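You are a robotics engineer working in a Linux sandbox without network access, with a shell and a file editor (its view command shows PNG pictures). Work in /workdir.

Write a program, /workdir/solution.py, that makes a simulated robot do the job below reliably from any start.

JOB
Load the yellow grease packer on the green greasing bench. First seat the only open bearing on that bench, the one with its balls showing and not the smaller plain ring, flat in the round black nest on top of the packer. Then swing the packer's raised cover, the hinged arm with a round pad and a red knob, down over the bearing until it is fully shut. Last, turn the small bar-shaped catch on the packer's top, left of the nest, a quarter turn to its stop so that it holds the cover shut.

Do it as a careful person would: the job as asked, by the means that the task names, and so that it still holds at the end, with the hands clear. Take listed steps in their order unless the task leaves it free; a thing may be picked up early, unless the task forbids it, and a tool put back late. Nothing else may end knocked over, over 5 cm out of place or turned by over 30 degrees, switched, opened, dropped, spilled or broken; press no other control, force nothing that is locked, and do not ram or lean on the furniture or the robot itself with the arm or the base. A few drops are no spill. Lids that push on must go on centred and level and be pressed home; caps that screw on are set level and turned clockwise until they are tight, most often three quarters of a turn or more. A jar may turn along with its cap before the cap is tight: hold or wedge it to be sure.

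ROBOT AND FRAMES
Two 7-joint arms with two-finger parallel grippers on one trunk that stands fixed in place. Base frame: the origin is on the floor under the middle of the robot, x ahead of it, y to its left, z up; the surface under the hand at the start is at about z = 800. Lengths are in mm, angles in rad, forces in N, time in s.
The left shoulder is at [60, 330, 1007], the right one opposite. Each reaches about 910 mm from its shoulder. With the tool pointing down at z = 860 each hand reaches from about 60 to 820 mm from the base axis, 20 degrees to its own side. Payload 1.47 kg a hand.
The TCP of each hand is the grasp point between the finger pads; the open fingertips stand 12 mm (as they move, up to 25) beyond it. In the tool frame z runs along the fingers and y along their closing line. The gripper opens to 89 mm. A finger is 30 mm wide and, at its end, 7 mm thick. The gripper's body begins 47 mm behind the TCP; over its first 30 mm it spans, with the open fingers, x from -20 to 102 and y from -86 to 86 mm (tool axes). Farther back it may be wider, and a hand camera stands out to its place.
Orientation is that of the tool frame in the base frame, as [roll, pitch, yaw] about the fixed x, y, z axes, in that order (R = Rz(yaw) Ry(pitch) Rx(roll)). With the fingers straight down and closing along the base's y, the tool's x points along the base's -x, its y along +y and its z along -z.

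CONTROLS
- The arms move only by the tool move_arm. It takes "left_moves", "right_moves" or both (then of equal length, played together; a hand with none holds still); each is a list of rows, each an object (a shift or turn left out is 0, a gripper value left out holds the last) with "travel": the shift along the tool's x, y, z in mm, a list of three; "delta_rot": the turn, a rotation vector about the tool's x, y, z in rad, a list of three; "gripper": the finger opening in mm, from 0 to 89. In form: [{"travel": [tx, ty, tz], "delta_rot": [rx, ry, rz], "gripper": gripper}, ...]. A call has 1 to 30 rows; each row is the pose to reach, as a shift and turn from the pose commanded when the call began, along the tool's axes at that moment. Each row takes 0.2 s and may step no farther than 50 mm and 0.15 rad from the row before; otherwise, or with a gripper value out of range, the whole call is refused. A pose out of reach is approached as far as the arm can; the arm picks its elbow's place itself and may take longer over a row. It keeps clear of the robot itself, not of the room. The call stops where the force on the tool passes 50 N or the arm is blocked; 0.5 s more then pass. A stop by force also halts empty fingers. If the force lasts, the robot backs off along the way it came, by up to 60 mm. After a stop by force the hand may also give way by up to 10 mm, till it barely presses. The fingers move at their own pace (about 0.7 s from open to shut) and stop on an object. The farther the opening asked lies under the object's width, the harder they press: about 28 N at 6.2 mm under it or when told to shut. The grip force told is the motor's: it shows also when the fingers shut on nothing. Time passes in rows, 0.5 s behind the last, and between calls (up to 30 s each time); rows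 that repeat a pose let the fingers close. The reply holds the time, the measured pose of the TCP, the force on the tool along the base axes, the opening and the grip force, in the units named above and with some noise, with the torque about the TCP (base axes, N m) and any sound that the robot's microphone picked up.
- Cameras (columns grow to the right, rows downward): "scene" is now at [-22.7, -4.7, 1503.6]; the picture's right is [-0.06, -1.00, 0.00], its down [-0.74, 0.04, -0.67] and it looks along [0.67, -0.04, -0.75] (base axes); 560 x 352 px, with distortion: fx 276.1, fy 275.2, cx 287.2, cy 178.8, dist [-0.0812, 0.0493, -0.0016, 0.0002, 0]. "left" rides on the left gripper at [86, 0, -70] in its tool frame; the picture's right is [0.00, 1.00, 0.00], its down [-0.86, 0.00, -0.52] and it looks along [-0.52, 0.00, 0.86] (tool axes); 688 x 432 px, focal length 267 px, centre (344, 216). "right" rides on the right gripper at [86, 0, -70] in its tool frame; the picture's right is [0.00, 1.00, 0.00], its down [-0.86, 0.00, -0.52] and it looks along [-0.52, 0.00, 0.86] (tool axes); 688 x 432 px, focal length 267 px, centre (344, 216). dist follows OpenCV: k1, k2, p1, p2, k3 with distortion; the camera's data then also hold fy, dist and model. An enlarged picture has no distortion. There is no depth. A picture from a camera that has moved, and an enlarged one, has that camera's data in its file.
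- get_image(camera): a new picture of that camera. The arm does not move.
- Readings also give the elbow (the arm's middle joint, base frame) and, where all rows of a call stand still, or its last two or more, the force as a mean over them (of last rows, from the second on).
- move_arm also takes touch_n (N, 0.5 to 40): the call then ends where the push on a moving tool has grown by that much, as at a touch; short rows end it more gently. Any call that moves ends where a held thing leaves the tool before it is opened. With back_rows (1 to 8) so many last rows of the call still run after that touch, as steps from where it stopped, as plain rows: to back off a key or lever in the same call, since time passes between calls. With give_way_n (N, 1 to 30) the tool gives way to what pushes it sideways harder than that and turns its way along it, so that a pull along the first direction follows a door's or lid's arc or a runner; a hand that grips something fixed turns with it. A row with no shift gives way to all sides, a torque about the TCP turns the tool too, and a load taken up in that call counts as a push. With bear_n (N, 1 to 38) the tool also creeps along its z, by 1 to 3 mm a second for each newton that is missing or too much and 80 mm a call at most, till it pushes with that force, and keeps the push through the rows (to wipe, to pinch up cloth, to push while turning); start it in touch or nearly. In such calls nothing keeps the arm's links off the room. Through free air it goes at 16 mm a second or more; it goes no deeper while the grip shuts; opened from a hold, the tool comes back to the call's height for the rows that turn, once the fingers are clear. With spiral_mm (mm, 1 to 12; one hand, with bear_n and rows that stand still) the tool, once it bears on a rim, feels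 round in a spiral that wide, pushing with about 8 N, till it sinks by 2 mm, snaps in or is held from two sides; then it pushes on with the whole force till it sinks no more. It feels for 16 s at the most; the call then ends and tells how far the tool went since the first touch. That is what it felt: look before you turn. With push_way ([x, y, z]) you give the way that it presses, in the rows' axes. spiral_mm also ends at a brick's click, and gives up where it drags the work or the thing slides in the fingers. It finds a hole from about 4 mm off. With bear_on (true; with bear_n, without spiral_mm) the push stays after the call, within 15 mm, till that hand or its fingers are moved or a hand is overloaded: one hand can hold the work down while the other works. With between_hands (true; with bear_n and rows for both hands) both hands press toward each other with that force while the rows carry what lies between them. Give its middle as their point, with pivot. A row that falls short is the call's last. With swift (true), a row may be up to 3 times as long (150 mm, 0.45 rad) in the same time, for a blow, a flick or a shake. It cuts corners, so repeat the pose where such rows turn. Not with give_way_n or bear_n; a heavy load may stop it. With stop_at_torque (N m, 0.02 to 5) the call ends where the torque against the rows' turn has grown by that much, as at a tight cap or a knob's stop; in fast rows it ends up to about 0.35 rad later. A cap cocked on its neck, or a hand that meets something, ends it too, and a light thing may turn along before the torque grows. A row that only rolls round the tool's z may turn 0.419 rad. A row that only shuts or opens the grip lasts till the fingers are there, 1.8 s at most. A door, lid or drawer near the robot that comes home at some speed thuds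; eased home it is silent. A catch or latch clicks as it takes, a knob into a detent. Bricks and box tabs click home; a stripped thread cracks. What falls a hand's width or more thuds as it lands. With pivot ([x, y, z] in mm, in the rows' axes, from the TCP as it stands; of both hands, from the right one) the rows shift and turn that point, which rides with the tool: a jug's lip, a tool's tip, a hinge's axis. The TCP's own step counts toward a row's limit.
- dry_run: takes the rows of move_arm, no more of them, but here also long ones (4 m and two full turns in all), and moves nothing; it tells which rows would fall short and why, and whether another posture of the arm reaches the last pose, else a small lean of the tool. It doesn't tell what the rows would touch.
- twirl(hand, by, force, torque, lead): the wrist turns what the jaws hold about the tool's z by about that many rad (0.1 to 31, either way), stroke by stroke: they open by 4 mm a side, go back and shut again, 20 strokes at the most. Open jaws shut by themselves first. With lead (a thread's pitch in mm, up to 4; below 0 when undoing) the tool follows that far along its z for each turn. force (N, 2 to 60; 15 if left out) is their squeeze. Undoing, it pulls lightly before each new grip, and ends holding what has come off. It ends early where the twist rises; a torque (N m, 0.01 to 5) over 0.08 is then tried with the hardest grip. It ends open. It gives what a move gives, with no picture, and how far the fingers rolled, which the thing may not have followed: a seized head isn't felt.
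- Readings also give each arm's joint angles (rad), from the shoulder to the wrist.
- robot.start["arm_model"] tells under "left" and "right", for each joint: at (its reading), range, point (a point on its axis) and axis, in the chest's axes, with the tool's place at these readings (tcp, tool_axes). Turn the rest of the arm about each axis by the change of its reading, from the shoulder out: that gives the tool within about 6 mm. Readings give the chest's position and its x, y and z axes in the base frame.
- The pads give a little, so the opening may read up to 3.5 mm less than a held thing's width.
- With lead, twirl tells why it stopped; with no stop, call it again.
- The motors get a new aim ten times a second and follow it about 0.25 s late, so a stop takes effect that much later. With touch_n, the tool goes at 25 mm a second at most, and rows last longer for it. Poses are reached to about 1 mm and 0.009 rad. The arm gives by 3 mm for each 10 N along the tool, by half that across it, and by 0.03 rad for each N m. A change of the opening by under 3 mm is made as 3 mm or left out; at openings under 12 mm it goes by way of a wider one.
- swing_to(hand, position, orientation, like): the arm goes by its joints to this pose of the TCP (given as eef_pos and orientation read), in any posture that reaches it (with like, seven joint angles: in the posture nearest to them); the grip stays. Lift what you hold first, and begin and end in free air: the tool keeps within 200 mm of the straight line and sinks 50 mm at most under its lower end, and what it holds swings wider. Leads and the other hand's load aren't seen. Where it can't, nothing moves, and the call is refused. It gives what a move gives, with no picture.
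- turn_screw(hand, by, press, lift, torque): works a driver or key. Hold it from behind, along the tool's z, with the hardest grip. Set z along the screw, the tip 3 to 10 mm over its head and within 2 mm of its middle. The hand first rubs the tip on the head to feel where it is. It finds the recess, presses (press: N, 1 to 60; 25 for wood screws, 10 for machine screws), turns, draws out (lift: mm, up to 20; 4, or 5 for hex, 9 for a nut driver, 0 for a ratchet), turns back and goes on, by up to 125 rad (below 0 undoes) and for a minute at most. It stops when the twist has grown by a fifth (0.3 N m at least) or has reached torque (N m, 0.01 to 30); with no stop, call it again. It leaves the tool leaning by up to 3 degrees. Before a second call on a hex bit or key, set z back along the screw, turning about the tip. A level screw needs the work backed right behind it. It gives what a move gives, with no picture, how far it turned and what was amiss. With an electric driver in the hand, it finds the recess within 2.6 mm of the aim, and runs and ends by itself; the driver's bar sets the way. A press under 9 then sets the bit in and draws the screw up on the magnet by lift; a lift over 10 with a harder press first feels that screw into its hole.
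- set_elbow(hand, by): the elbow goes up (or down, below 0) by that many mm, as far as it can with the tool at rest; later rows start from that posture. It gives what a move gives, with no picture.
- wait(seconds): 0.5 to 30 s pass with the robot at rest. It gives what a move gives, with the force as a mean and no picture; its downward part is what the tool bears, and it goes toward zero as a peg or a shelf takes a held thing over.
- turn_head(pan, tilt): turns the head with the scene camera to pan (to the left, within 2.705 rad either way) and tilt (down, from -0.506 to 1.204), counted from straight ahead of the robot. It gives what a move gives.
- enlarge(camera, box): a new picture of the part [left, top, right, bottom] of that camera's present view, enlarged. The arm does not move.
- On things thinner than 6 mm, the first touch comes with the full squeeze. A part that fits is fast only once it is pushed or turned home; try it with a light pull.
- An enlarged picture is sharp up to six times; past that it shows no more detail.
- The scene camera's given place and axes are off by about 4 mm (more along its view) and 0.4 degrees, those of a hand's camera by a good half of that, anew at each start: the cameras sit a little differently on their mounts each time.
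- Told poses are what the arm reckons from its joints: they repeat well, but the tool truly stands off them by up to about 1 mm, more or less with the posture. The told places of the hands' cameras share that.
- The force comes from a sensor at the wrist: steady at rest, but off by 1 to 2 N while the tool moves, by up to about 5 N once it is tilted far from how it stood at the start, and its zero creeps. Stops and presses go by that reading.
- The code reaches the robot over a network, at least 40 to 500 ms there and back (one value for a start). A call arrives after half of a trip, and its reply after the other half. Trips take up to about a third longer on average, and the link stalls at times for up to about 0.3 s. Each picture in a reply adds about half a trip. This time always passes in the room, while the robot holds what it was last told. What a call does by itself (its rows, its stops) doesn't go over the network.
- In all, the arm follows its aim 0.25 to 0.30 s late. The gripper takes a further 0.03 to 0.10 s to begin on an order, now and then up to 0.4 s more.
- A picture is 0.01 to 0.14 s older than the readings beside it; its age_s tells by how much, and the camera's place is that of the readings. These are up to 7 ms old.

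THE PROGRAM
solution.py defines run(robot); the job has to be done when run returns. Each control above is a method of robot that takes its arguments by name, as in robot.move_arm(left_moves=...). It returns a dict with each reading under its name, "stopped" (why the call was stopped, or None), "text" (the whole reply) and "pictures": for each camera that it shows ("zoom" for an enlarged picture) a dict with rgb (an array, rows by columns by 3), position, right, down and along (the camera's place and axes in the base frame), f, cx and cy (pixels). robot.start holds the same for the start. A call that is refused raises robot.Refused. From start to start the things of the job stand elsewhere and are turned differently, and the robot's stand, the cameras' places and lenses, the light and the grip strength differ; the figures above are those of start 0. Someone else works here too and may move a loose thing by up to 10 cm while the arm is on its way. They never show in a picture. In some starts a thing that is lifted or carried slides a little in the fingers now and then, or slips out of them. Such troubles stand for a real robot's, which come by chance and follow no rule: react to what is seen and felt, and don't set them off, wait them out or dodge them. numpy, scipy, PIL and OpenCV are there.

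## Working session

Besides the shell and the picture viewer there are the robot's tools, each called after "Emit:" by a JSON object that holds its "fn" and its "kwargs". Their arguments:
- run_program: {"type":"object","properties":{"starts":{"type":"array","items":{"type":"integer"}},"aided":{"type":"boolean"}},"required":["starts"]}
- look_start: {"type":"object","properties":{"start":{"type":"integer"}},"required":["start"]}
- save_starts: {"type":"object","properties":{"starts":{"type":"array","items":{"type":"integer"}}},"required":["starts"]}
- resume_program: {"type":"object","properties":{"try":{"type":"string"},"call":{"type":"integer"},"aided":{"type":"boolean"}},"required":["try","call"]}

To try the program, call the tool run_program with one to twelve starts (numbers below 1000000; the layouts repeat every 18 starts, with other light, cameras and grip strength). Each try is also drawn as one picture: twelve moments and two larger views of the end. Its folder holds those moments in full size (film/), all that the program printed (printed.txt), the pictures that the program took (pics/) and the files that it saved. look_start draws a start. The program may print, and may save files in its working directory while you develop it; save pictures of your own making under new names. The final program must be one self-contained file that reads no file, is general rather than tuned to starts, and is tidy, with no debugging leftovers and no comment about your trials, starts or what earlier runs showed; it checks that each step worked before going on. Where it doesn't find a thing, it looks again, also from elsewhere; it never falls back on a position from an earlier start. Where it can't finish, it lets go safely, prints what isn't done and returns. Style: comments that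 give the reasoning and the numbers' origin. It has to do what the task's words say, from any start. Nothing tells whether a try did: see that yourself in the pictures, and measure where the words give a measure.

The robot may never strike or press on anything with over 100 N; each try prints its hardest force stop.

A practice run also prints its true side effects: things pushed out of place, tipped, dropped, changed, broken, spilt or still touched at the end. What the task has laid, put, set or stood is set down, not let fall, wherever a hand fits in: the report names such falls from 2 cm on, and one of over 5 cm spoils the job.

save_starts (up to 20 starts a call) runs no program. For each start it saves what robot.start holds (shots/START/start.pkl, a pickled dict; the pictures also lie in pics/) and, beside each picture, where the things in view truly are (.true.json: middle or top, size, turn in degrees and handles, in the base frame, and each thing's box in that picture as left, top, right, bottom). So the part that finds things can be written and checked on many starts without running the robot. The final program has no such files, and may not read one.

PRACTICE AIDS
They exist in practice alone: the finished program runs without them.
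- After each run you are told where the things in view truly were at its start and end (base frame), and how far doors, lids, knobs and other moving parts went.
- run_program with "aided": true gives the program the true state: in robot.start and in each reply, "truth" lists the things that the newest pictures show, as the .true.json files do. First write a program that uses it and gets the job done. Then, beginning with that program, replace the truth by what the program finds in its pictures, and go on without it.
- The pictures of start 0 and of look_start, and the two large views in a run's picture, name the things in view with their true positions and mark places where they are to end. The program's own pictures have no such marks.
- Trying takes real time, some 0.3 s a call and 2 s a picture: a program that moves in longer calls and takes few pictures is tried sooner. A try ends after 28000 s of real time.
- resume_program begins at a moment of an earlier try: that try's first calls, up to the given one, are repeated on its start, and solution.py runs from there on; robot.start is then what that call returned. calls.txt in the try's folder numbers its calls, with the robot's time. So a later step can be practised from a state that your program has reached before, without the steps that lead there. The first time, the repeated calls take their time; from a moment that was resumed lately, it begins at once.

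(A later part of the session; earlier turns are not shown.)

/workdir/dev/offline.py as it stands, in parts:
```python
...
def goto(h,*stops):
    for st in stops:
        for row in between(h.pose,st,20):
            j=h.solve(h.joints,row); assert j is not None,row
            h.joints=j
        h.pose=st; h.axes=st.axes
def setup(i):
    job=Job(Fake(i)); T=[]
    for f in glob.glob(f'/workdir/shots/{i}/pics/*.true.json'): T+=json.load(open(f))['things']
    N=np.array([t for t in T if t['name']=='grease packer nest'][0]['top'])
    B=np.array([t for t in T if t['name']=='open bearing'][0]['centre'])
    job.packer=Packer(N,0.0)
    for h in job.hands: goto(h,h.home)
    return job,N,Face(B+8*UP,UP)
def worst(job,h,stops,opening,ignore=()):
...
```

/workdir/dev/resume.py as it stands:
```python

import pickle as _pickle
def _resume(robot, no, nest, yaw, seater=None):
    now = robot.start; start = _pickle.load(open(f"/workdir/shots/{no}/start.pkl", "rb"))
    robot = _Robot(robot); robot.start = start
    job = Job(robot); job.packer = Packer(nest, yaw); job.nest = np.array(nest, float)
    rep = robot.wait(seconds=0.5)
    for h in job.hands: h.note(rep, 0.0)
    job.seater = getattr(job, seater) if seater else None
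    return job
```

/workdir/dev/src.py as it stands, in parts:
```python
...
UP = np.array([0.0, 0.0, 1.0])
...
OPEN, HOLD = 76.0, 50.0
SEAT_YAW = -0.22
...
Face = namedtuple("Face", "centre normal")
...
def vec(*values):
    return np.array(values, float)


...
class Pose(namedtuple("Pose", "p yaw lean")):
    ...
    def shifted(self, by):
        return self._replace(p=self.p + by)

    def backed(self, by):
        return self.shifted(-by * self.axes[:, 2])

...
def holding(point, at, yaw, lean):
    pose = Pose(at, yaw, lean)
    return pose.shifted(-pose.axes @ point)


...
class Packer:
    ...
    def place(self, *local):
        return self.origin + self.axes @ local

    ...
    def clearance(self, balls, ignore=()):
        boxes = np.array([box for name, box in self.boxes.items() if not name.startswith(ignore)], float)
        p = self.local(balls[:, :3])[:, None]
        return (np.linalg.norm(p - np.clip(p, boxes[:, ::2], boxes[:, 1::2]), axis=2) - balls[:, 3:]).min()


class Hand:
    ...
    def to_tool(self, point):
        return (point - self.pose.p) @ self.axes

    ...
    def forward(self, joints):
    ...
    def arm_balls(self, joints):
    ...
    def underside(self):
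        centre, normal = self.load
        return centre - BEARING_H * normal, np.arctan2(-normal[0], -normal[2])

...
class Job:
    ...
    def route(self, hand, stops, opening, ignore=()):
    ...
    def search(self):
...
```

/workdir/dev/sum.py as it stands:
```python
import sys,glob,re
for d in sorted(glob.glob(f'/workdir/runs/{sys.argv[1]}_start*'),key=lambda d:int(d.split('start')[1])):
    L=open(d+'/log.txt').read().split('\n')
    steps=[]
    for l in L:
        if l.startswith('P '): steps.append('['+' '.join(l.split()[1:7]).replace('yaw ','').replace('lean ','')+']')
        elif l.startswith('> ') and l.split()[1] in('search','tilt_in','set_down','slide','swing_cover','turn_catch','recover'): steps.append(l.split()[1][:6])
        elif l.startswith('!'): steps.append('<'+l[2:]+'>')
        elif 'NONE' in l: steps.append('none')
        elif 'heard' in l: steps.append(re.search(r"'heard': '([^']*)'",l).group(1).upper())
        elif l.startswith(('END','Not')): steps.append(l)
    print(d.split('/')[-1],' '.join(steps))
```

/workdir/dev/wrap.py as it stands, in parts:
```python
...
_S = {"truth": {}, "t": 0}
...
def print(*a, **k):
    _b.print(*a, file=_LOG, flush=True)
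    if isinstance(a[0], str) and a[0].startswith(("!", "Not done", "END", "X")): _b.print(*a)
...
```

Emit:
{"fn": "run_program", "kwargs": {"starts": [10,11,12,13,14,17], "aided": true}}

```text
start 10: the program ran to its end; ended at 99 s after 58 calls; force stops 0; side effects: none; picture: runs/022_start10/film.png
truly, at the start (base frame, mm): open bearing middle [247.0, -178.0, 808.0], turned 153.0 degrees; grease packer nest top [565.0, -25.0, 868.0], turned -90.0 degrees; grease packer clamp middle [691.0, -25.0, 1009.0], turned to 95.0 degrees (shut 0.0, open 95.0); grease packer catch middle [521.0, 28.0, 922.0], turned to 90.0 degrees (shut 0.0, open 90.0); shrink freezer power switch middle [460.0, 240.0, 1000.0], turned to 90.0 degrees (shut 0.0, open 90.0); grease pump lever middle [590.0, -200.0, 1024.0], turned to -0.0 degrees (shut 0.0, open 50.0); inner ring middle [320.0, -20.0, 808.0], turned 78.0 degrees
truly, at the end (base frame, mm): open bearing middle [564.0, -25.0, 876.0], turned 149.0 degrees; grease packer nest top [565.0, -25.0, 868.0], turned -90.0 degrees; grease packer clamp middle [567.0, -25.0, 902.0], turned to 0.2 degrees (shut 0.0, open 95.0); grease packer catch middle [530.0, 19.0, 922.0], turned to -0.0 degrees (shut 0.0, open 90.0); shrink freezer door middle [478.0, 460.0, 990.0], turned to 0.0 degrees (shut 0.0, open 115.0); shrink freezer power switch middle [460.0, 240.0, 1000.0], turned to 90.0 degrees (shut 0.0, open 90.0); steel ball middle [620.0, -400.0, 1028.0], turned 90.0 degrees; steel ball middle [620.0, -400.0, 1014.0], turned 90.0 degrees; steel ball middle [620.0, -400.0, 1000.0], turned 90.0 degrees; steel ball middle [620.0, -400.0, 986.0], turned 90.0 degrees; grease rag middle [310.0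, -298.0, 801.0], its own corners [[220.0, -232.0, 801.0], [221.0, -233.0, 803.0], [416.0, -272.0, 802.0], [416.0, -269.0, 801.0]], 53% lying open; ball dispenser plunger middle [579.0, -400.0, 918.0], slid to -0.0 (shut 0.0, open 23.0); steel ball middle [620.0, -400.0, 972.0], turned 90.0 degrees; steel ball middle [620.0, -400.0, 959.0], turned 90.0 degrees; grease pump lever middle [590.0, -200.0, 1024.0], turned to -0.0 degrees (shut 0.0, open 50.0); steel ball middle [620.0, -400.0, 945.0], turned 90.0 degrees
truly, parts that move: grease packer clamp turns from 0 (shut) to 95 (open) degrees: 95 at the start, 0.2 to 95 on the way, 0.2 at the end; grease packer catch turns from 0 (shut) to 90 (open) degrees: 90 at the start, -0 to 90 on the way, -0 at the end; shrink freezer power switch turns from 0 (shut) to 90 (open) degrees: 90 at the start, 90 to 90 on the way, 90 at the end; grease pump lever turns from 0 (shut) to 50 (open) degrees: -0 at the start, -0 to -0 on the way, -0 at the end; shrink freezer door turns from 0 (shut) to 115 (open) degrees: 0 at the start, 0 to 0 on the way, 0 at the end; ball dispenser plunger slides from 0 (shut) to 23 (open) mm: -0 at the start, -0 to -0 on the way, -0 at the end; inner ring turns from 0 (shut) to 360 (open) degrees: 0 at the start, 0 to 0 on the way, 0 at the end; inner ring turns from 0 (shut) to 360 (open) degrees: 0 at the start, 0 to 0 on the way, 0 at the end
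END t 98.8

start 11: the program ran to its end; ended at 101 s after 57 calls; force stops 0; side effects: none; picture: runs/022_start11/film.png
truly, at the start (base frame, mm): open bearing middle [446.0, 18.0, 808.0], turned 82.0 degrees; grease packer nest top [615.0, 25.0, 868.0], turned -90.0 degrees; grease packer clamp middle [741.0, 25.0, 1009.0], turned to 95.0 degrees (shut 0.0, open 95.0); grease packer catch middle [571.0, 78.0, 922.0], turned to 90.0 degrees (shut 0.0, open 90.0); shrink freezer power switch middle [510.0, 290.0, 1000.0], turned to 90.0 degrees (shut 0.0, open 90.0); grease pump lever middle [640.0, -150.0, 1024.0], turned to -0.0 degrees (shut 0.0, open 50.0)
truly, at the end (base frame, mm): open bearing middle [614.0, 25.0, 876.0], turned 78.0 degrees; grease packer nest top [615.0, 25.0, 868.0], turned -90.0 degrees; grease packer clamp middle [617.0, 25.0, 902.0], turned to 0.2 degrees (shut 0.0, open 95.0); grease packer catch middle [580.0, 69.0, 922.0], turned to 0.0 degrees (shut 0.0, open 90.0); shrink freezer power switch middle [510.0, 290.0, 1000.0], turned to 90.0 degrees (shut 0.0, open 90.0); shrink freezer door middle [527.0, 510.0, 990.0], turned to 0.0 degrees (shut 0.0, open 115.0); grease rag middle [360.0, -248.0, 801.0], its own corners [[270.0, -182.0, 801.0], [271.0, -183.0, 803.0], [466.0, -222.0, 802.0], [466.0, -219.0, 801.0]], 53% lying open; steel ball middle [670.0, -350.0, 1028.0], turned 90.0 degrees; steel ball middle [670.0, -350.0, 1014.0], turned 90.0 degrees; inner ring middle [325.0, 190.0, 808.0], turned 78.0 degrees; steel ball middle [670.0, -350.0, 1000.0], turned 90.0 degrees
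truly, parts that move: grease packer clamp turns from 0 (shut) to 95 (open) degrees: 95 at the start, 0.2 to 95 on the way, 0.2 at the end; grease packer catch turns from 0 (shut) to 90 (open) degrees: 90 at the start, -0 to 90 on the way, 0 at the end; shrink freezer power switch turns from 0 (shut) to 90 (open) degrees: 90 at the start, 90 to 90 on the way, 90 at the end; grease pump lever turns from 0 (shut) to 50 (open) degrees: -0 at the start, -0 to -0 on the way, -0 at the end; shrink freezer door turns from 0 (shut) to 115 (open) degrees: 0 at the start, 0 to 0 on the way, 0 at the end; inner ring turns from 0 (shut) to 360 (open) degrees: 0 at the start, 0 to 0 on the way, 0 at the end; ball dispenser plunger slides from 0 (shut) to 23 (open) mm: -0 at the start, -0 to -0 on the way, -0 at the end; inner ring turns from 0 (shut) to 360 (open) degrees: -0 at the start, -0 to -0 on the way, -0 at the end
END t 100.8

start 12: the program ran to its end; ended at 96 s after 57 calls; force stops 0; side effects: none; picture: runs/022_start12/film.png
truly, at the start (base frame, mm): open bearing middle [448.0, 105.0, 808.0], turned 111.0 degrees; grease packer nest top [615.0, -25.0, 868.0], turned -90.0 degrees; grease packer clamp middle [741.0, -25.0, 1009.0], turned to 95.0 degrees (shut 0.0, open 95.0); grease packer catch middle [571.0, 28.0, 922.0], turned to 90.0 degrees (shut 0.0, open 90.0); shrink freezer power switch middle [510.0, 240.0, 1000.0], turned to 90.0 degrees (shut 0.0, open 90.0); shrink freezer door middle [528.0, 460.0, 990.0], turned to 0.0 degrees (shut 0.0, open 115.0); inner ring middle [370.0, 174.0, 808.0], turned 78.0 degrees; grease pump lever middle [640.0, -200.0, 1024.0], turned to -0.0 degrees (shut 0.0, open 50.0)
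truly, at the end (base frame, mm): open bearing middle [614.0, -25.0, 876.0], turned 106.0 degrees; grease packer nest top [615.0, -25.0, 868.0], turned -90.0 degrees; grease packer clamp middle [617.0, -25.0, 902.0], turned to 0.2 degrees (shut 0.0, open 95.0); grease packer catch middle [580.0, 19.0, 922.0], turned to 0.0 degrees (shut 0.0, open 90.0); shrink freezer door middle [528.0, 460.0, 990.0], turned to 0.0 degrees (shut 0.0, open 115.0); shrink freezer power switch middle [510.0, 240.0, 1000.0], turned to 90.0 degrees (shut 0.0, open 90.0); grease rag middle [360.0, -298.0, 801.0], its own corners [[270.0, -232.0, 801.0], [271.0, -233.0, 803.0], [466.0, -272.0, 802.0], [466.0, -269.0, 801.0]], 53% lying open; steel ball middle [670.0, -400.0, 1028.0], turned 90.0 degrees; steel ball middle [670.0, -400.0, 1014.0], turned 90.0 degrees; steel ball middle [670.0, -400.0, 1000.0], turned 90.0 degrees; steel ball middle [670.0, -400.0, 986.0], turned 90.0 degrees; ball dispenser plunger middle [629.0, -400.0, 918.0], slid to -0.0 (shut 0.0, open 23.0)
truly, parts that move: grease packer clamp turns from 0 (shut) to 95 (open) degrees: 95 at the start, 0.2 to 95 on the way, 0.2 at the end; grease packer catch turns from 0 (shut) to 90 (open) degrees: 90 at the start, -0 to 90 on the way, 0 at the end; shrink freezer power switch turns from 0 (shut) to 90 (open) degrees: 90 at the start, 90 to 90 on the way, 90 at the end; shrink freezer door turns from 0 (shut) to 115 (open) degrees: 0 at the start, 0 to 0 on the way, 0 at the end; grease pump lever turns from 0 (shut) to 50 (open) degrees: -0 at the start, -0 to -0 on the way, -0 at the end; ball dispenser plunger slides from 0 (shut) to 23 (open) mm: -0 at the start, -0 to -0 on the way, -0 at the end; inner ring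 turns from 0 (shut) to 360 (open) degrees: 0 at the start, 0 to 0 on the way, 0 at the end; inner ring turns from 0 (shut) to 360 (open) degrees: -0 at the start, -0 to -0 on the way, -0 at the end
END t 96.4

start 13: the program ran to its end; ended at 114 s after 58 calls; force stops 0; side effects: none; picture: runs/022_start13/film.png
truly, at the start (base frame, mm): open bearing middle [313.0, -74.0, 808.0], turned 162.0 degrees; grease packer nest top [615.0, -75.0, 868.0], turned -90.0 degrees; grease packer clamp middle [741.0, -75.0, 1009.0], turned to 95.0 degrees (shut 0.0, open 95.0); grease packer catch middle [571.0, -22.0, 922.0], turned to 90.0 degrees (shut 0.0, open 90.0); shrink freezer power switch middle [510.0, 190.0, 1000.0], turned to 90.0 degrees (shut 0.0, open 90.0)
truly, at the end (base frame, mm): open bearing middle [614.0, -75.0, 876.0], turned 159.0 degrees; grease packer nest top [615.0, -75.0, 868.0], turned -90.0 degrees; grease packer clamp middle [617.0, -75.0, 902.0], turned to 0.2 degrees (shut 0.0, open 95.0); grease packer catch middle [580.0, -31.0, 922.0], turned to -0.0 degrees (shut 0.0, open 90.0); shrink freezer door middle [528.0, 410.0, 990.0], turned to 0.0 degrees (shut 0.0, open 115.0); shrink freezer power switch middle [510.0, 190.0, 1000.0], turned to 90.0 degrees (shut 0.0, open 90.0); grease rag middle [360.0, -348.0, 801.0], its own corners [[270.0, -282.0, 801.0], [271.0, -283.0, 803.0], [466.0, -322.0, 802.0], [466.0, -319.0, 801.0]], 53% lying open; steel ball middle [670.0, -450.0, 1028.0], turned 90.0 degrees; steel ball middle [670.0, -450.0, 1014.0], turned 90.0 degrees; grease pump lever middle [640.0, -250.0, 1024.0], turned to -0.0 degrees (shut 0.0, open 50.0); steel ball middle [670.0,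 -450.0, 1000.0], turned 90.0 degrees; steel ball middle [670.0, -450.0, 986.0], turned 90.0 degrees; ball dispenser plunger middle [629.0, -450.0, 918.0], slid to -0.0 (shut 0.0, open 23.0)
truly, parts that move: grease packer clamp turns from 0 (shut) to 95 (open) degrees: 95 at the start, 0.2 to 95 on the way, 0.2 at the end; grease packer catch turns from 0 (shut) to 90 (open) degrees: 90 at the start, -0 to 90 on the way, -0 at the end; shrink freezer power switch turns from 0 (shut) to 90 (open) degrees: 90 at the start, 90 to 90 on the way, 90 at the end; shrink freezer door turns from 0 (shut) to 115 (open) degrees: 0 at the start, 0 to 0 on the way, 0 at the end; grease pump lever turns from 0 (shut) to 50 (open) degrees: -0 at the start, -0 to -0 on the way, -0 at the end; ball dispenser plunger slides from 0 (shut) to 23 (open) mm: -0 at the start, -0 to -0 on the way, -0 at the end; inner ring turns from 0 (shut) to 360 (open) degrees: -0 at the start, -0 to -0 on the way, -0 at the end; inner ring turns from 0 (shut) to 360 (open) degrees: -0 at the start, -0 to -0 on the way, 0 at the end
END t 113.4

start 14: the program ran to its end; ended at 112 s after 58 calls; force stops 0; side effects: none; picture: runs/022_start14/film.png
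truly, at the start (base frame, mm): open bearing middle [296.0, -162.0, 808.0], turned -16.0 degrees; grease packer nest top [565.0, -25.0, 868.0], turned -90.0 degrees; grease packer clamp middle [691.0, -25.0, 1009.0], turned to 95.0 degrees (shut 0.0, open 95.0); grease packer catch middle [521.0, 28.0, 922.0], turned to 90.0 degrees (shut 0.0, open 90.0); shrink freezer power switch middle [460.0, 240.0, 1000.0], turned to 90.0 degrees (shut 0.0, open 90.0); grease pump lever middle [590.0, -200.0, 1024.0], turned to -0.0 degrees (shut 0.0, open 50.0)
truly, at the end (base frame, mm): open bearing middle [565.0, -24.0, 876.0], turned -14.0 degrees; grease packer nest top [565.0, -25.0, 868.0], turned -90.0 degrees; grease packer clamp middle [567.0, -25.0, 902.0], turned to 0.2 degrees (shut 0.0, open 95.0); grease packer catch middle [530.0, 19.0, 922.0], turned to -0.0 degrees (shut 0.0, open 90.0); shrink freezer door middle [478.0, 460.0, 990.0], turned to 0.0 degrees (shut 0.0, open 115.0); shrink freezer power switch middle [460.0, 240.0, 1000.0], turned to 90.0 degrees (shut 0.0, open 90.0); steel ball middle [620.0, -400.0, 1028.0], turned 90.0 degrees; steel ball middle [620.0, -400.0, 1014.0], turned 90.0 degrees; steel ball middle [620.0, -400.0, 1000.0], turned 90.0 degrees; steel ball middle [620.0, -400.0, 986.0], turned 90.0 degrees; grease rag middle [310.0, -298.0, 801.0], its own corners [[220.0, -232.0, 801.0], [221.0, -233.0, 803.0], [416.0, -272.0, 802.0], [416.0, -269.0, 801.0]], 53% lying open; ball dispenser plunger middle [579.0, -400.0, 918.0], slid to -0.0 (shut 0.0, open 23.0); steel ball middle [620.0, -400.0, 972.0], turned 90.0 degrees; steel ball middle [620.0, -400.0, 959.0], turned 90.0 degrees; grease pump lever middle [590.0, -200.0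, 1024.0], turned to -0.0 degrees (shut 0.0, open 50.0); steel ball middle [620.0, -400.0, 945.0], turned 90.0 degrees
truly, parts that move: grease packer clamp turns from 0 (shut) to 95 (open) degrees: 95 at the start, 0.2 to 95 on the way, 0.2 at the end; grease packer catch turns from 0 (shut) to 90 (open) degrees: 90 at the start, -0 to 90 on the way, -0 at the end; shrink freezer power switch turns from 0 (shut) to 90 (open) degrees: 90 at the start, 90 to 90 on the way, 90 at the end; grease pump lever turns from 0 (shut) to 50 (open) degrees: -0 at the start, -0 to -0 on the way, -0 at the end; shrink freezer door turns from 0 (shut) to 115 (open) degrees: 0 at the start, 0 to 0 on the way, 0 at the end; ball dispenser plunger slides from 0 (shut) to 23 (open) mm: -0 at the start, -0 to -0 on the way, -0 at the end; inner ring turns from 0 (shut) to 360 (open) degrees: 0 at the start, 0 to 0 on the way, 0 at the end; inner ring turns from 0 (shut) to 360 (open) degrees: 0 at the start, 0 to 0 on the way, 0 at the end
END t 112.0

start 17: the program ran to its end; ended at 172 s after 83 calls; force stops 0; side effects: none; picture: runs/022_start17/film.png
truly, at the start (base frame, mm): open bearing middle [468.0, 4.0, 808.0], turned 62.0 degrees; grease packer nest top [615.0, -25.0, 868.0], turned -90.0 degrees; grease packer clamp middle [741.0, -25.0, 1009.0], turned to 95.0 degrees (shut 0.0, open 95.0); grease packer catch middle [571.0, 28.0, 922.0], turned to 90.0 degrees (shut 0.0, open 90.0); grease pump lever middle [640.0, -200.0, 1024.0], turned to -0.0 degrees (shut 0.0, open 50.0); shrink freezer power switch middle [510.0, 240.0, 1000.0], turned to 90.0 degrees (shut 0.0, open 90.0); steel ball middle [670.0, -400.0, 1028.0], turned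 90.0 degrees
truly, at the end (base frame, mm): open bearing middle [614.0, -25.0, 876.0], turned 71.0 degrees; grease packer nest top [615.0, -25.0, 868.0], turned -90.0 degrees; grease packer clamp middle [617.0, -25.0, 902.0], turned to 0.2 degrees (shut 0.0, open 95.0); grease packer catch middle [580.0, 19.0, 922.0], turned to -0.0 degrees (shut 0.0, open 90.0); shrink freezer door middle [527.0, 460.0, 990.0], turned to 0.0 degrees (shut 0.0, open 115.0); shrink freezer power switch middle [510.0, 240.0, 1000.0], turned to 90.0 degrees (shut 0.0, open 90.0); grease rag middle [360.0, -298.0, 801.0], its own corners [[270.0, -232.0, 801.0], [271.0, -233.0, 803.0], [466.0, -272.0, 802.0], [466.0, -269.0, 801.0]], 53% lying open; steel ball middle [670.0, -400.0, 1028.0], turned 90.0 degrees; steel ball middle [670.0, -400.0, 1014.0], turned 90.0 degrees; steel ball middle [670.0, -400.0, 1000.0], turned 90.0 degrees; steel ball middle [670.0, -400.0, 986.0], turned 90.0 degrees; ball dispenser plunger middle [629.0, -400.0, 918.0], slid to -0.0 (shut 0.0, open 23.0)
truly, parts that move: grease packer clamp turns from 0 (shut) to 95 (open) degrees: 95 at the start, 0.2 to 95 on the way, 0.2 at the end; grease packer catch turns from 0 (shut) to 90 (open) degrees: 90 at the start, -0 to 90 on the way, -0 at the end; grease pump lever turns from 0 (shut) to 50 (open) degrees: -0 at the start, -0 to -0 on the way, -0 at the end; shrink freezer power switch turns from 0 (shut) to 90 (open) degrees: 90 at the start, 90 to 90 on the way, 90 at the end; shrink freezer door turns from 0 (shut) to 115 (open) degrees: 0 at the start, 0 to 0 on the way, 0 at the end; ball dispenser plunger slides from 0 (shut) to 23 (open) mm: -0 at the start, -0 to -0 on the way, -0 at the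 end; inner ring turns from 0 (shut) to 360 (open) degrees: -0 at the start, -0 to -0 on the way, -0 at the end; inner ring turns from 0 (shut) to 360 (open) degrees: -0 at the start, -0 to -0 on the way, -0 at the end
END t 171.6
```

```bash
cd /workdir && python3 dev/sum.py 022 | cut -c1-420; grep -E "^(V|P|R)" runs/022_start17/log.txt | cut -c1-150 | head -14; for r in 021_start4 021_start6 021_start8 021_start3 021_start9 022_start10; do grep -A7 "> swing_cover" runs/$r/log.txt | sed -n '5,7p' | sed -E 's/stopped in row ([0-9]+).*commanded[^{]*/STOP\1 /; s/j3,7 [-0-9. ]+//' | cut -c1-200; done
```

```text
022_start10 search [seat right -0.15 0.00] tilt_i swing_ turn_c CLICK END t 98.8
022_start11 search [seat left -0.15 0.00] tilt_i swing_ turn_c CLICK END t 100.8
022_start12 search [seat left -0.16 0.00] tilt_i swing_ turn_c CLICK END t 96.4
022_start13 search [seat right -0.15 0.00] tilt_i swing_ THUD turn_c CLICK END t 113.4
022_start14 search [seat right -0.15 0.00] tilt_i swing_ turn_c CLICK END t 112.0
022_start17 search [seat left -0.45 0.00] tilt_i set_do [seat left -0.15 0.00] tilt_i swing_ turn_c CLICK END t 171.6
V #7 bearing [468.9   9.7 810.4] n [-0.001, -0.004] [0.91] d849 err [ 0.9  5.7 -5.6] tilt 0
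R ring [-177.5  160. ]
P seat left yaw -0.45 lean 0.00 [-146.6   34.8   29. ] cpu 0.2
V #14 bearing [469.1   3.3 815.1] n [-0.005, 0.003] [0.93] d196 err [ 1.2 -0.8 -0.9] tilt 0
R ring [-178.6  163.7]
V #16 bearing [469.3   3.1 815.7] n [-0.004, 0.003] [0.91] d142 err [ 1.3 -0.9 -0.3] tilt 0
V #23 bearing [615.  -26.1 908. ] n [-0.015, 0.006] [0.89] d120 err [ 2.1 -1.2 -1. ] tilt 0
V #30 bearing [616.8 -25.8 888. ] n [0.164, -0.045] [0.58, 0.65, 0.87] d121 err [ 1.5 -1.5 -0.9] tilt 10
V #32 bearing [616.8 -25.7 907.7] n [0.177, -0.048] [0.92] d121 err [ 2.4 -1.3 -1.1] tilt 11
V #33 bearing [616.6 -25.7 907.8] n [0.179, -0.048] [0.91] d121 err [ 2.2 -1.3 -1.1] tilt 11
P seat left yaw -0.15 lean 0.00 [-229.6   -0.2   29. ] cpu 0.1
V #40 bearing [384.8 -24.7 814.8] n [-0.01, 0.005] [0.93] d194 err [ 0.8 -0.8 -1.2] tilt 0
R ring [-178.6  163.7]
V #42 bearing [384.7 -24.9 815.5] n [-0.004, -0.002] [0.91] d142 err [ 0.7 -0.9 -0.5] tilt 0
   #37 t64.0 r n3 [ 785.2  -24.9 1089.3] [0.7, 3.14] F [0.  0.1 0.5] w 24.0 
   #38 t68.9 r n20 [606.5 -24.7 968.9] [0.3, -3.14] F [3.5 1.  0.8] w 24.0 
   #39 t73.8 r n24 [600.5 -24.9 926.8] [0.21, 3.14] F [2.7 0.  0.4] w 24.0 {'touch_n': 7} STOP20 {'heard': 'thud'}
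   #50 t81.1 r n3 [ 784.9  -23.6 1089.7] [0.7, -3.14] F [ 0.3  0.4 -0.4] w 24.1 
   #51 t85.8 r n20 [605.3 -24.  968.5] [0.3, -3.14] F [ 4.4  1.  -0.4] w 24.1 
   #52 t90.4 r n24 [599.5 -23.8 926.2] [0.21, -3.14] F [ 3.6  1.1 -0.7] w 24.1 {'touch_n': 7} STOP20 {'heard': 'thud'}
   #37 t57.5 r n3 [ 733.4  -24.9 1091.5] [0.6, 3.14] F [ 0.  -0.1 -0.5] w 24.0 
   #38 t62.3 r n20 [552.2 -24.9 970.8] [0.28, -3.14] F [-0.6  0.2 -0.1] w 24.0 
   #39 t67.1 r n24 [546.  -25.1 925.1] [0.21, -3.14] F [2.9 0.3 0.6] w 24.0 {'touch_n': 7} STOP20 {'heard': 'thud'}
   #37 t59.0 r n3 [ 734.8  -74.8 1091.1] [0.6, 3.14] F [ 0.7 -0.3  0.6] w 23.9 
   #38 t63.8 r n20 [553.6 -74.6 969. ] [0.28, -3.14] F [-1.6 -0.5  0.3] w 23.9 
   #39 t68.3 r n24 [547.9 -75.1 925.5] [0.21, -3.14] F [ 0.7 -0.8  1.4] w 23.9 {'touch_n': 7} STOP20 
   #37 t61.5 r n3 [ 735.4   25.5 1091.3] [0.6, 3.14] F [ 1.   3.9 -0.9] w 24.1 
   #38 t66.4 r n20 [554.7  25.7 970.2] [0.29, -3.14] F [ 4.6  5.8 -0.3] w 24.1 
   #39 t71.2 r n24 [548.7  25.7 926.9] [0.21, 3.14] F [ 0.5  2.7 -0.2] w 24.1 {'touch_n': 7} STOP20 
   #37 t51.4 r n3 [ 686.2  -24.  1090.4] [0.61, 3.14] F [ 0.  -0.2  0.3] w 23.9 
   #38 t56.0 r n20 [504.9 -24.6 970.7] [0.28, -3.14] F [ 2.7 -1.2  0.1] w 23.9 
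   #39 t60.6 r n24 [497.9 -24.5 926.5] [0.2, -3.14] F [ 3.7 -0.5  0.3] w 23.9 {'touch_n': 7} STOP20 
```

```bash
cd /workdir && cat > dev/tilt.py <<'E'
import sys,glob,re
for d in sum((sorted(glob.glob(f'/workdir/runs/{a}_start*'),key=lambda d:int(d.split('start')[1])) for a in sys.argv[1:]),[]):
    L=open(d+'/log.txt').read().split('\n')
    n=[l for l in L if l.startswith('N measure')]
    num=lambda s:[float(x) for x in re.findall(r'-?\d+\.?\d*',s)]
    for i,l in enumerate(L):
        if l.startswith('> tilt_in'):
            ne=num(n[-1].split('err')[1]) if 'None' not in n[-1] else [0,0,0]
            v=L[i-1]; ve=num(v.split('err')[1].split('tilt')[0]) if 'None' not in v else [0,0,0]
            rows=L[i+1:i+7]; P=[num(re.search(r'\[(.*?)\]',r).group(1)) for r in rows if r.startswith('   #')]
            if len(P)<6: print(d.split('/')[-1],'cut'); continue
            st=''.join('T' if 'stopped' in r else '-' for r in rows[2:])
            F=[num(re.search(r'F \[(.*?)\]',r).group(1)) for r in rows]
            a=L[i+7]
            print(d.split('/')[-1][:13].ljust(13),'rel err',[round(x-y,1) for x,y in zip(ve,ne)],st,'slid %.1f'%(P[2][0]-P[3][0]),'down %.1f'%(P[4][2]-P[5][2]),'F',F[3],F[4],'->',re.search(r'n \[.*?\]',a).group(0) if 'NONE' not in a else 'none',a.split('tilt')[-1])
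E
python3 dev/tilt.py 018 020 021 022; grep -A8 "> tilt_in" runs/022_start17/log.txt | head -9 | cut -c1-150
```

```text
018_start1    rel err [1.2, -0.2, 0.4] -T-T slid 2.7 down 4.4 F [0.6, -0.9, -1.8] [1.4, -0.6, -2.0] -> n [-0.019, 0.01]  0
018_start15   rel err [1.5, -0.7, -0.6] -T-- slid 2.9 down 5.7 F [0.8, -0.2, -1.9] [2.5, -0.8, -1.7] -> n [-0.02, 0.006]  0
020_start0    rel err [1.9, 0.4, -1.2] -T-- slid 1.1 down 4.7 F [0.4, 0.1, -1.8] [2.0, -0.4, -1.3] -> n [-0.005, 0.007]  1
020_start2    rel err [1.3, 0.1, -0.2] -T-- slid 2.8 down 5.5 F [0.4, 0.1, -1.7] [2.0, 0.0, -1.6] -> n [-0.011, 0.002]  0
020_start7    rel err [0.8, -1.1, -0.9] -T-- slid 2.0 down 6.1 F [0.8, -0.7, -1.5] [2.6, -3.0, -1.0] -> n [-0.021, 0.01]  0
020_start16   rel err [1.0, 0.0, -0.6] -T-- slid 2.3 down 5.6 F [0.2, -0.3, -1.8] [1.5, -2.3, -1.4] -> n [-0.044, 0.015]  2
021_start3    rel err [1.8, -1.2, -0.9] -T-- slid 3.1 down 6.2 F [0.2, -0.2, -1.9] [3.4, -0.3, -1.4] -> n [-0.023, 0.003]  0
021_start4    rel err [0.5, -0.5, -0.4] -T-- slid 3.0 down 6.2 F [0.6, -0.2, -1.8] [3.3, -0.7, -1.8] -> n [-0.017, 0.008]  0
021_start5    rel err [0.7, -0.9, 0.0] -T-- slid 1.8 down 4.9 F [0.9, -0.5, -2.1] [1.3, -0.6, -1.3] -> n [-0.026, 0.01]  0
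021_start6    rel err [0.9, -0.7, -0.6] -T-T slid 1.9 down 4.3 F [1.0, -0.3, -2.6] [0.5, -0.8, -2.2] -> n [-0.019, 0.016]  0
021_start8    rel err [1.0, -0.1, -0.8] -T-- slid 2.9 down 6.3 F [1.0, -0.3, -1.9] [3.4, -0.7, -1.7] -> n [-0.01, 0.001]  0
021_start9    rel err [1.1, 0.4, 0.2] -T-- slid 1.2 down 3.9 F [0.4, 0.7, -1.8] [1.4, 0.4, -1.7] -> n [-0.015, 0.011]  0
022_start10   rel err [1.1, -0.5, -0.2] -T-T slid 1.9 down 5.0 F [1.0, 0.3, -1.4] [2.0, 1.8, -1.5] -> n [-0.018, 0.004]  0
022_start11   rel err [1.7, -0.1, -0.6] -T-- slid 2.3 down 5.0 F [1.1, 1.0, -1.3] [3.3, 0.6, -0.7] -> n [-0.015, 0.007]  0
022_start12   rel err [1.1, -0.7, -0.1] -T-- slid 2.8 down 5.4 F [0.9, -1.1, -2.0] [2.3, -2.6, -1.3] -> n [-0.023, 0.006]  0
022_start13   rel err [1.2, -0.6, -0.7] -T-T slid 2.9 down 4.8 F [0.3, 0.1, -1.7] [0.5, 0.2, -1.7] -> n [-0.035, 0.008]  1
022_start14   rel err [1.7, -0.4, -0.4] -T-- slid 2.0 down 4.9 F [0.5, -0.6, -2.3] [2.2, -2.1, -1.1] -> n [-0.039, -0.007]  1
022_start17   rel err [1.8, -0.5, -0.4] -T-T slid 2.5 down 2.2 F [0.8, 0.0, -2.0] [1.4, -0.6, 2.1] -> n [0.164, -0.045]  10
022_start17   rel err [1.2, -0.2, -0.4] -T-- slid 2.5 down 5.3 F [0.0, -0.2, -1.9] [1.9, -0.5, -2.2] -> n [-0.015, 0.004]  0
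> tilt_in #23 t42
   #24 t43.9 l n2 [614.2 -24.8 914. ] [0.15, 2.92] F [-0.1 -0.3 -1.7] w 62.1 j3,7 -0.318 -2.868   
   #25 t45.1 l n1 [614.1 -24.3 913.1] [0.15, 2.92] F [-0.1 -0.1 -1.8] w 62.1 j3,7 -0.316 -2.869   
   #26 t47.0 l n4 [614.2 -24.4 907.6] [0.15, 2.91] F [-0.1 -0.1 -1.7] w 62.1 j3,7 -0.311 -2.876 {'touch_n': 2.5}  
   #27 t50.1 l n12 [611.7 -23.8 907.9] [0.15, 2.91] F [ 0.8  0.  -2. ] w 62.1 j3,7 -0.309 -2.875 {'touch_n': 3} stopped in row 10 (left hand): the for
   #28 t52.6 l n8 [616.5 -25.  904.6] [-0.02, 2.92] F [ 1.4 -0.6  2.1] w 62.1 j3,7 -0.267 -2.889 {'touch_n': 8}  
   #29 t54.9 l n6 [616.4 -24.9 902.4] [-0.01, 2.92] F [ 1.3 -0.2  1.2] w 62.1 j3,7 -0.262 -2.89 {'touch_n': 7} stopped in row 6 (left hand): the force
V #30 bearing [616.8 -25.8 888. ] n [0.164, -0.045] [0.58, 0.65, 0.87] d121 err [ 1.5 -1.5 -0.9] tilt 10
   #31 t57.8 l n1 [616.  -24.9 921.9] [-0.02, 2.92] F [ 0.2  0.  -1.7] w 62.1 j3,7 -0.257 -2.885   
```

```bash
cd /workdir && grep -B2 -A6 "> set_down" runs/021_start5/log.txt | cut -c1-140 | head -24; cat > /tmp/t.py <<'E'
exec(open('/workdir/dev/offline.py').read())
job,N,B=setup(5); pk=job.packer; job.seater=job.left; job.nest=N+8*UP
pk.boxes['ring']=(-246-21,-246+21,336-21,336+21,0,16)
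B=Face(vec(450.6,378.2,816),UP)
plan,ig=job.plan(B); h=plan.hand; print(plan.kind,plan.stops[2])
room,way=job.route(h,plan.stops,OPEN,ig); print(room,way); goto(h,*way,*plan.stops)
h.load=Face(h.to_tool(B.centre),UP@h.axes); h.opening=60; goto(h,h.pose.backed(32))
foot,level=h.underside()
for x,y in product((-230,-310),(0,90,-90,180)):
    d=holding(foot,pk.place(x,y,0),SEAT_YAW,level)
    print(x,y,job.route(h,[d.shifted(28*UP),d],OPEN)[0],worst(job,h,[d.shifted(28*UP),d],OPEN)[:4])
E
python3 /tmp/t.py
```

```text
   #20 t41.0 l n3 [450.1 378.  829.4] [0.2, 2.99] F [ 0.3 -0.7  0.1] w 60.7 j3,7 -1.442 -2.829   
   #21 t42.4 l n2 [442.8 379.2 860.2] [0.2, 2.99] F [ 0.1  0.  -2. ] w 60.7 j3,7 -1.255 -2.845   
> set_down #21 t42
V #22 bearing [444.8 379.9 846.2] n [-0.008, 0.007] [0.84] d120 err [ 0.9  0.8 -1.8] tilt 0
   #23 t47.1 l n14 [443.2 378.8 829.4] [0.2, 2.99] F [ 0.1 -0.2 -1.8] w 60.5 j3,7 -1.401 -2.824 {'touch_n': 3} stopped in row 13 (left hand)
   #24 t48.9 l n3 [443.3 378.9 829.5] [0.2, 2.99] F [0.4 0.  0. ] w 75.9 j3,7 -1.401 -2.824   
   #25 t51.2 l n3 [426.1 382.3 916.8] [0.2, 2.99] F [ 0.2 -0.1 -0.2] w 75.9 j3,7 -1.018 -2.878   
> advance #25 t51
P relay left yaw -0.15 lean 0.20 [-171.3  403.    29.2] cpu 0.1
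--
   #32 t60.3 l n3 [443.2 380.4 829.8] [0.2, 2.99] F [ 0.9 -0.2  0.7] w 60.5 j3,7 -1.401 -2.854   
   #33 t61.7 l n2 [436.2 380.9 860.7] [0.2, 2.99] F [ 0.1  0.  -2. ] w 58.7 j3,7 -1.218 -2.859   
> set_down #33 t62
V #34 bearing [436.8 382.5 844.5] n [-0.02, -0.018] [0.82] d120 err [ 0.9  0.6 -2.5] tilt 1
   #35 t66.2 l n11 [303.8 155.3 859.7] [0.19, 2.92] F [ 0.2  0.  -2.2] w 58.7 j3,7 -0.6 -2.218   
   #36 t69.7 l n13 [304.5 155.7 830.6] [0.19, 2.92] F [-0.1 -0.2 -1.9] w 58.7 j3,7 -0.648 -2.199 {'touch_n': 3} stopped in row 13 (left hand
   #37 t71.4 l n3 [304.8 155.5 830.8] [0.18, 2.92] F [ 0.1 -0.1  0.1] w 75.7 j3,7 -0.649 -2.208   
   #38 t73.0 l n3 [287.8 159.7 918.8] [0.18, 2.92] F [ 0.1  0.4 -0.1] w 75.7 j3,7 -0.482 -2.251   
> advance #38 t73
relay Pose(p=array([447.8, 377.8, 829.6]), yaw=np.float64(0.15000000000000024), lean=0.4)
23.413141726995505 []
-230 0 13.967168731370059 (np.float64(14.0), 'freezer handle', 'hand', 3)
-230 90 15.387998649344851 (np.float64(15.4), 'freezer handle', 'hand', 3)
-230 -90 12.98611895378157 (np.float64(13.0), 'freezer handle', 'hand', 3)
-230 180 13.777676535388906 (np.float64(13.8), 'ring', 'hand', 50)
-310 0 13.138962760798677 (np.float64(13.1), 'ring', 'hand', 50)
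-310 90 12.977685776982295 (np.float64(13.0), 'ring', 'hand', 48)
-310 -90 13.276918458959013 (np.float64(13.3), 'ring', 'hand', 50)
-310 180 12.793666358203609 (np.float64(12.8), 'ring', 'hand', 47)
```

```bash
cd /workdir && grep -E "^(N m|   #1[0-9])" runs/021_start5/log.txt | cut -c1-130; cat > dev/exp_x.py <<'E'

def run(robot):
    job = _resume(robot, 5, (613.5, -23.8, 874.2), 0.0, "left"); h = job.left
    _, _, P, S = h.forward(h.joints)
    print("X", h.joints.tolist(), "elbow axis z", S[3][2], "wrist", np.linalg.norm(P[4] - P[0]), "elbow", P[3], _S["rep"]["left_elbow"], "arm clearance", job.packer.clearance(h.arm_balls(h.joints)), h.forward(h.joints)[0] - h.pose.p)
E
cat dev/src.py dev/wrap.py dev/resume.py dev/exp_x.py > solution.py
```

```text
   #11 t22.4 l n5 [614.2 -24.9 933.8] [-0.0, 2.92] F [ 0.2  0.2 -0.1] w 75.9 j3,7 -0.3 -2.897   
N measure_nest [613.5 -23.8 874.2] yaw -0.23 [0.66, 1.0] err [-1.5  1.2 -1.8]
   #13 t31.1 l n24 [343.7 382.  916.7] [0.2, 2.99] F [ 0.4 -0.3  0.2] w 75.9 j3,7 -0.792 -2.929   
   #14 t33.0 l n4 [435.8 383.3 917.5] [0.2, 2.99] F [0.  0.4 0. ] w 75.9 j3,7 -0.997 -2.93   
   #17 t36.0 l n2 [442.6 379.3 858.9] [0.2, 2.99] F [ 0.2 -0.1  0. ] w 75.9 j3,7 -1.236 -2.869   
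   #19 t39.0 l n7 [450.2 378.1 829.3] [0.2, 2.99] F [0.3 0.3 0.1] w 75.9 j3,7 -1.442 -2.829 {'touch_n': 5}  
```

Emit:
{"fn": "resume_program", "kwargs": {"try": "021_start5", "call": 21}}

```text
start 5: the program ran to its end; ended at 44 s after 1 calls; force stops 0; side effects: dry bearing is still touched; picture: runs/023_start5/film.png
truly, at the start (base frame, mm): open bearing middle [451.0, 377.0, 808.0], turned 178.0 degrees; grease packer nest top [615.0, -25.0, 868.0], turned -90.0 degrees; grease packer clamp middle [741.0, -25.0, 1009.0], turned to 95.0 degrees (shut 0.0, open 95.0); grease packer catch middle [571.0, 28.0, 922.0], turned to 90.0 degrees (shut 0.0, open 90.0); shrink freezer power switch middle [510.0, 240.0, 1000.0], turned to 90.0 degrees (shut 0.0, open 90.0); grease pump lever middle [640.0, -200.0, 1024.0], turned to -0.0 degrees (shut 0.0, open 50.0)
truly, at the end (base frame, mm): open bearing middle [444.0, 379.0, 839.0], turned 178.0 degrees; grease packer nest top [615.0, -25.0, 868.0], turned -90.0 degrees; grease packer clamp middle [741.0, -25.0, 1009.0], turned to 95.0 degrees (shut 0.0, open 95.0); grease packer catch middle [571.0, 28.0, 922.0], turned to 90.0 degrees (shut 0.0, open 90.0); inner ring middle [444.0, 379.0, 839.0], turned to -0.0 degrees (shut 0.0, open 360.0); inner ring middle [370.0, 312.0, 808.0], turned 78.0 degrees; shrink freezer door middle [527.0, 460.0, 990.0], turned to 0.0 degrees (shut 0.0, open 115.0); shrink freezer power switch middle [510.0, 240.0, 1000.0], turned to 90.0 degrees (shut 0.0, open 90.0); grease rag middle [360.0, -298.0, 801.0], its own corners [[270.0, -232.0, 801.0], [271.0, -233.0, 803.0], [466.0, -272.0, 802.0], [466.0, -269.0, 801.0]], 53% lying open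; steel ball middle [670.0, -400.0, 1028.0], turned 90.0 degrees; steel ball middle [670.0, -400.0, 1014.0], turned 90.0 degrees; steel ball middle [670.0, -400.0, 1000.0], turned 90.0 degrees; steel ball middle [670.0, -400.0, 986.0], turned 90.0 degrees; ball dispenser plunger middle [629.0, -400.0, 918.0], slid to -0.0 (shut 0.0, open 23.0)
truly, parts that move: grease packer clamp turns from 0 (shut) to 95 (open) degrees: 95 at the start, 95 to 95 on the way, 95 at the end; grease packer catch turns from 0 (shut) to 90 (open) degrees: 90 at the start, 90 to 90 on the way, 90 at the end; shrink freezer power switch turns from 0 (shut) to 90 (open) degrees: 90 at the start, 90 to 90 on the way, 90 at the end; grease pump lever turns from 0 (shut) to 50 (open) degrees: -0 at the start, -0 to -0 on the way, -0 at the end; shrink freezer door turns from 0 (shut) to 115 (open) degrees: 0 at the start, 0 to 0 on the way, 0 at the end; inner ring turns from 0 (shut) to 360 (open) degrees: 0 at the start, 0 to 0 on the way, 0 at the end; ball dispenser plunger slides from 0 (shut) to 23 (open) mm: -0 at the start, -0 to -0 on the way, -0 at the end; inner ring turns from 0 (shut) to 360 (open) degrees: 0 at the start, 0 to 0 on the way, 0 at the end
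X [1.054, -0.607, -1.257, 2.616, -0.836, 0.705, -2.847] elbow axis z -0.5426174918404381 wrist 293.41982675695033 elbow [  27.4  488.3 1256.8] [27.0, 488.9, 1257.0] arm clearance 43.435722616809386 [-0.4 -0.1 -0.5]
```

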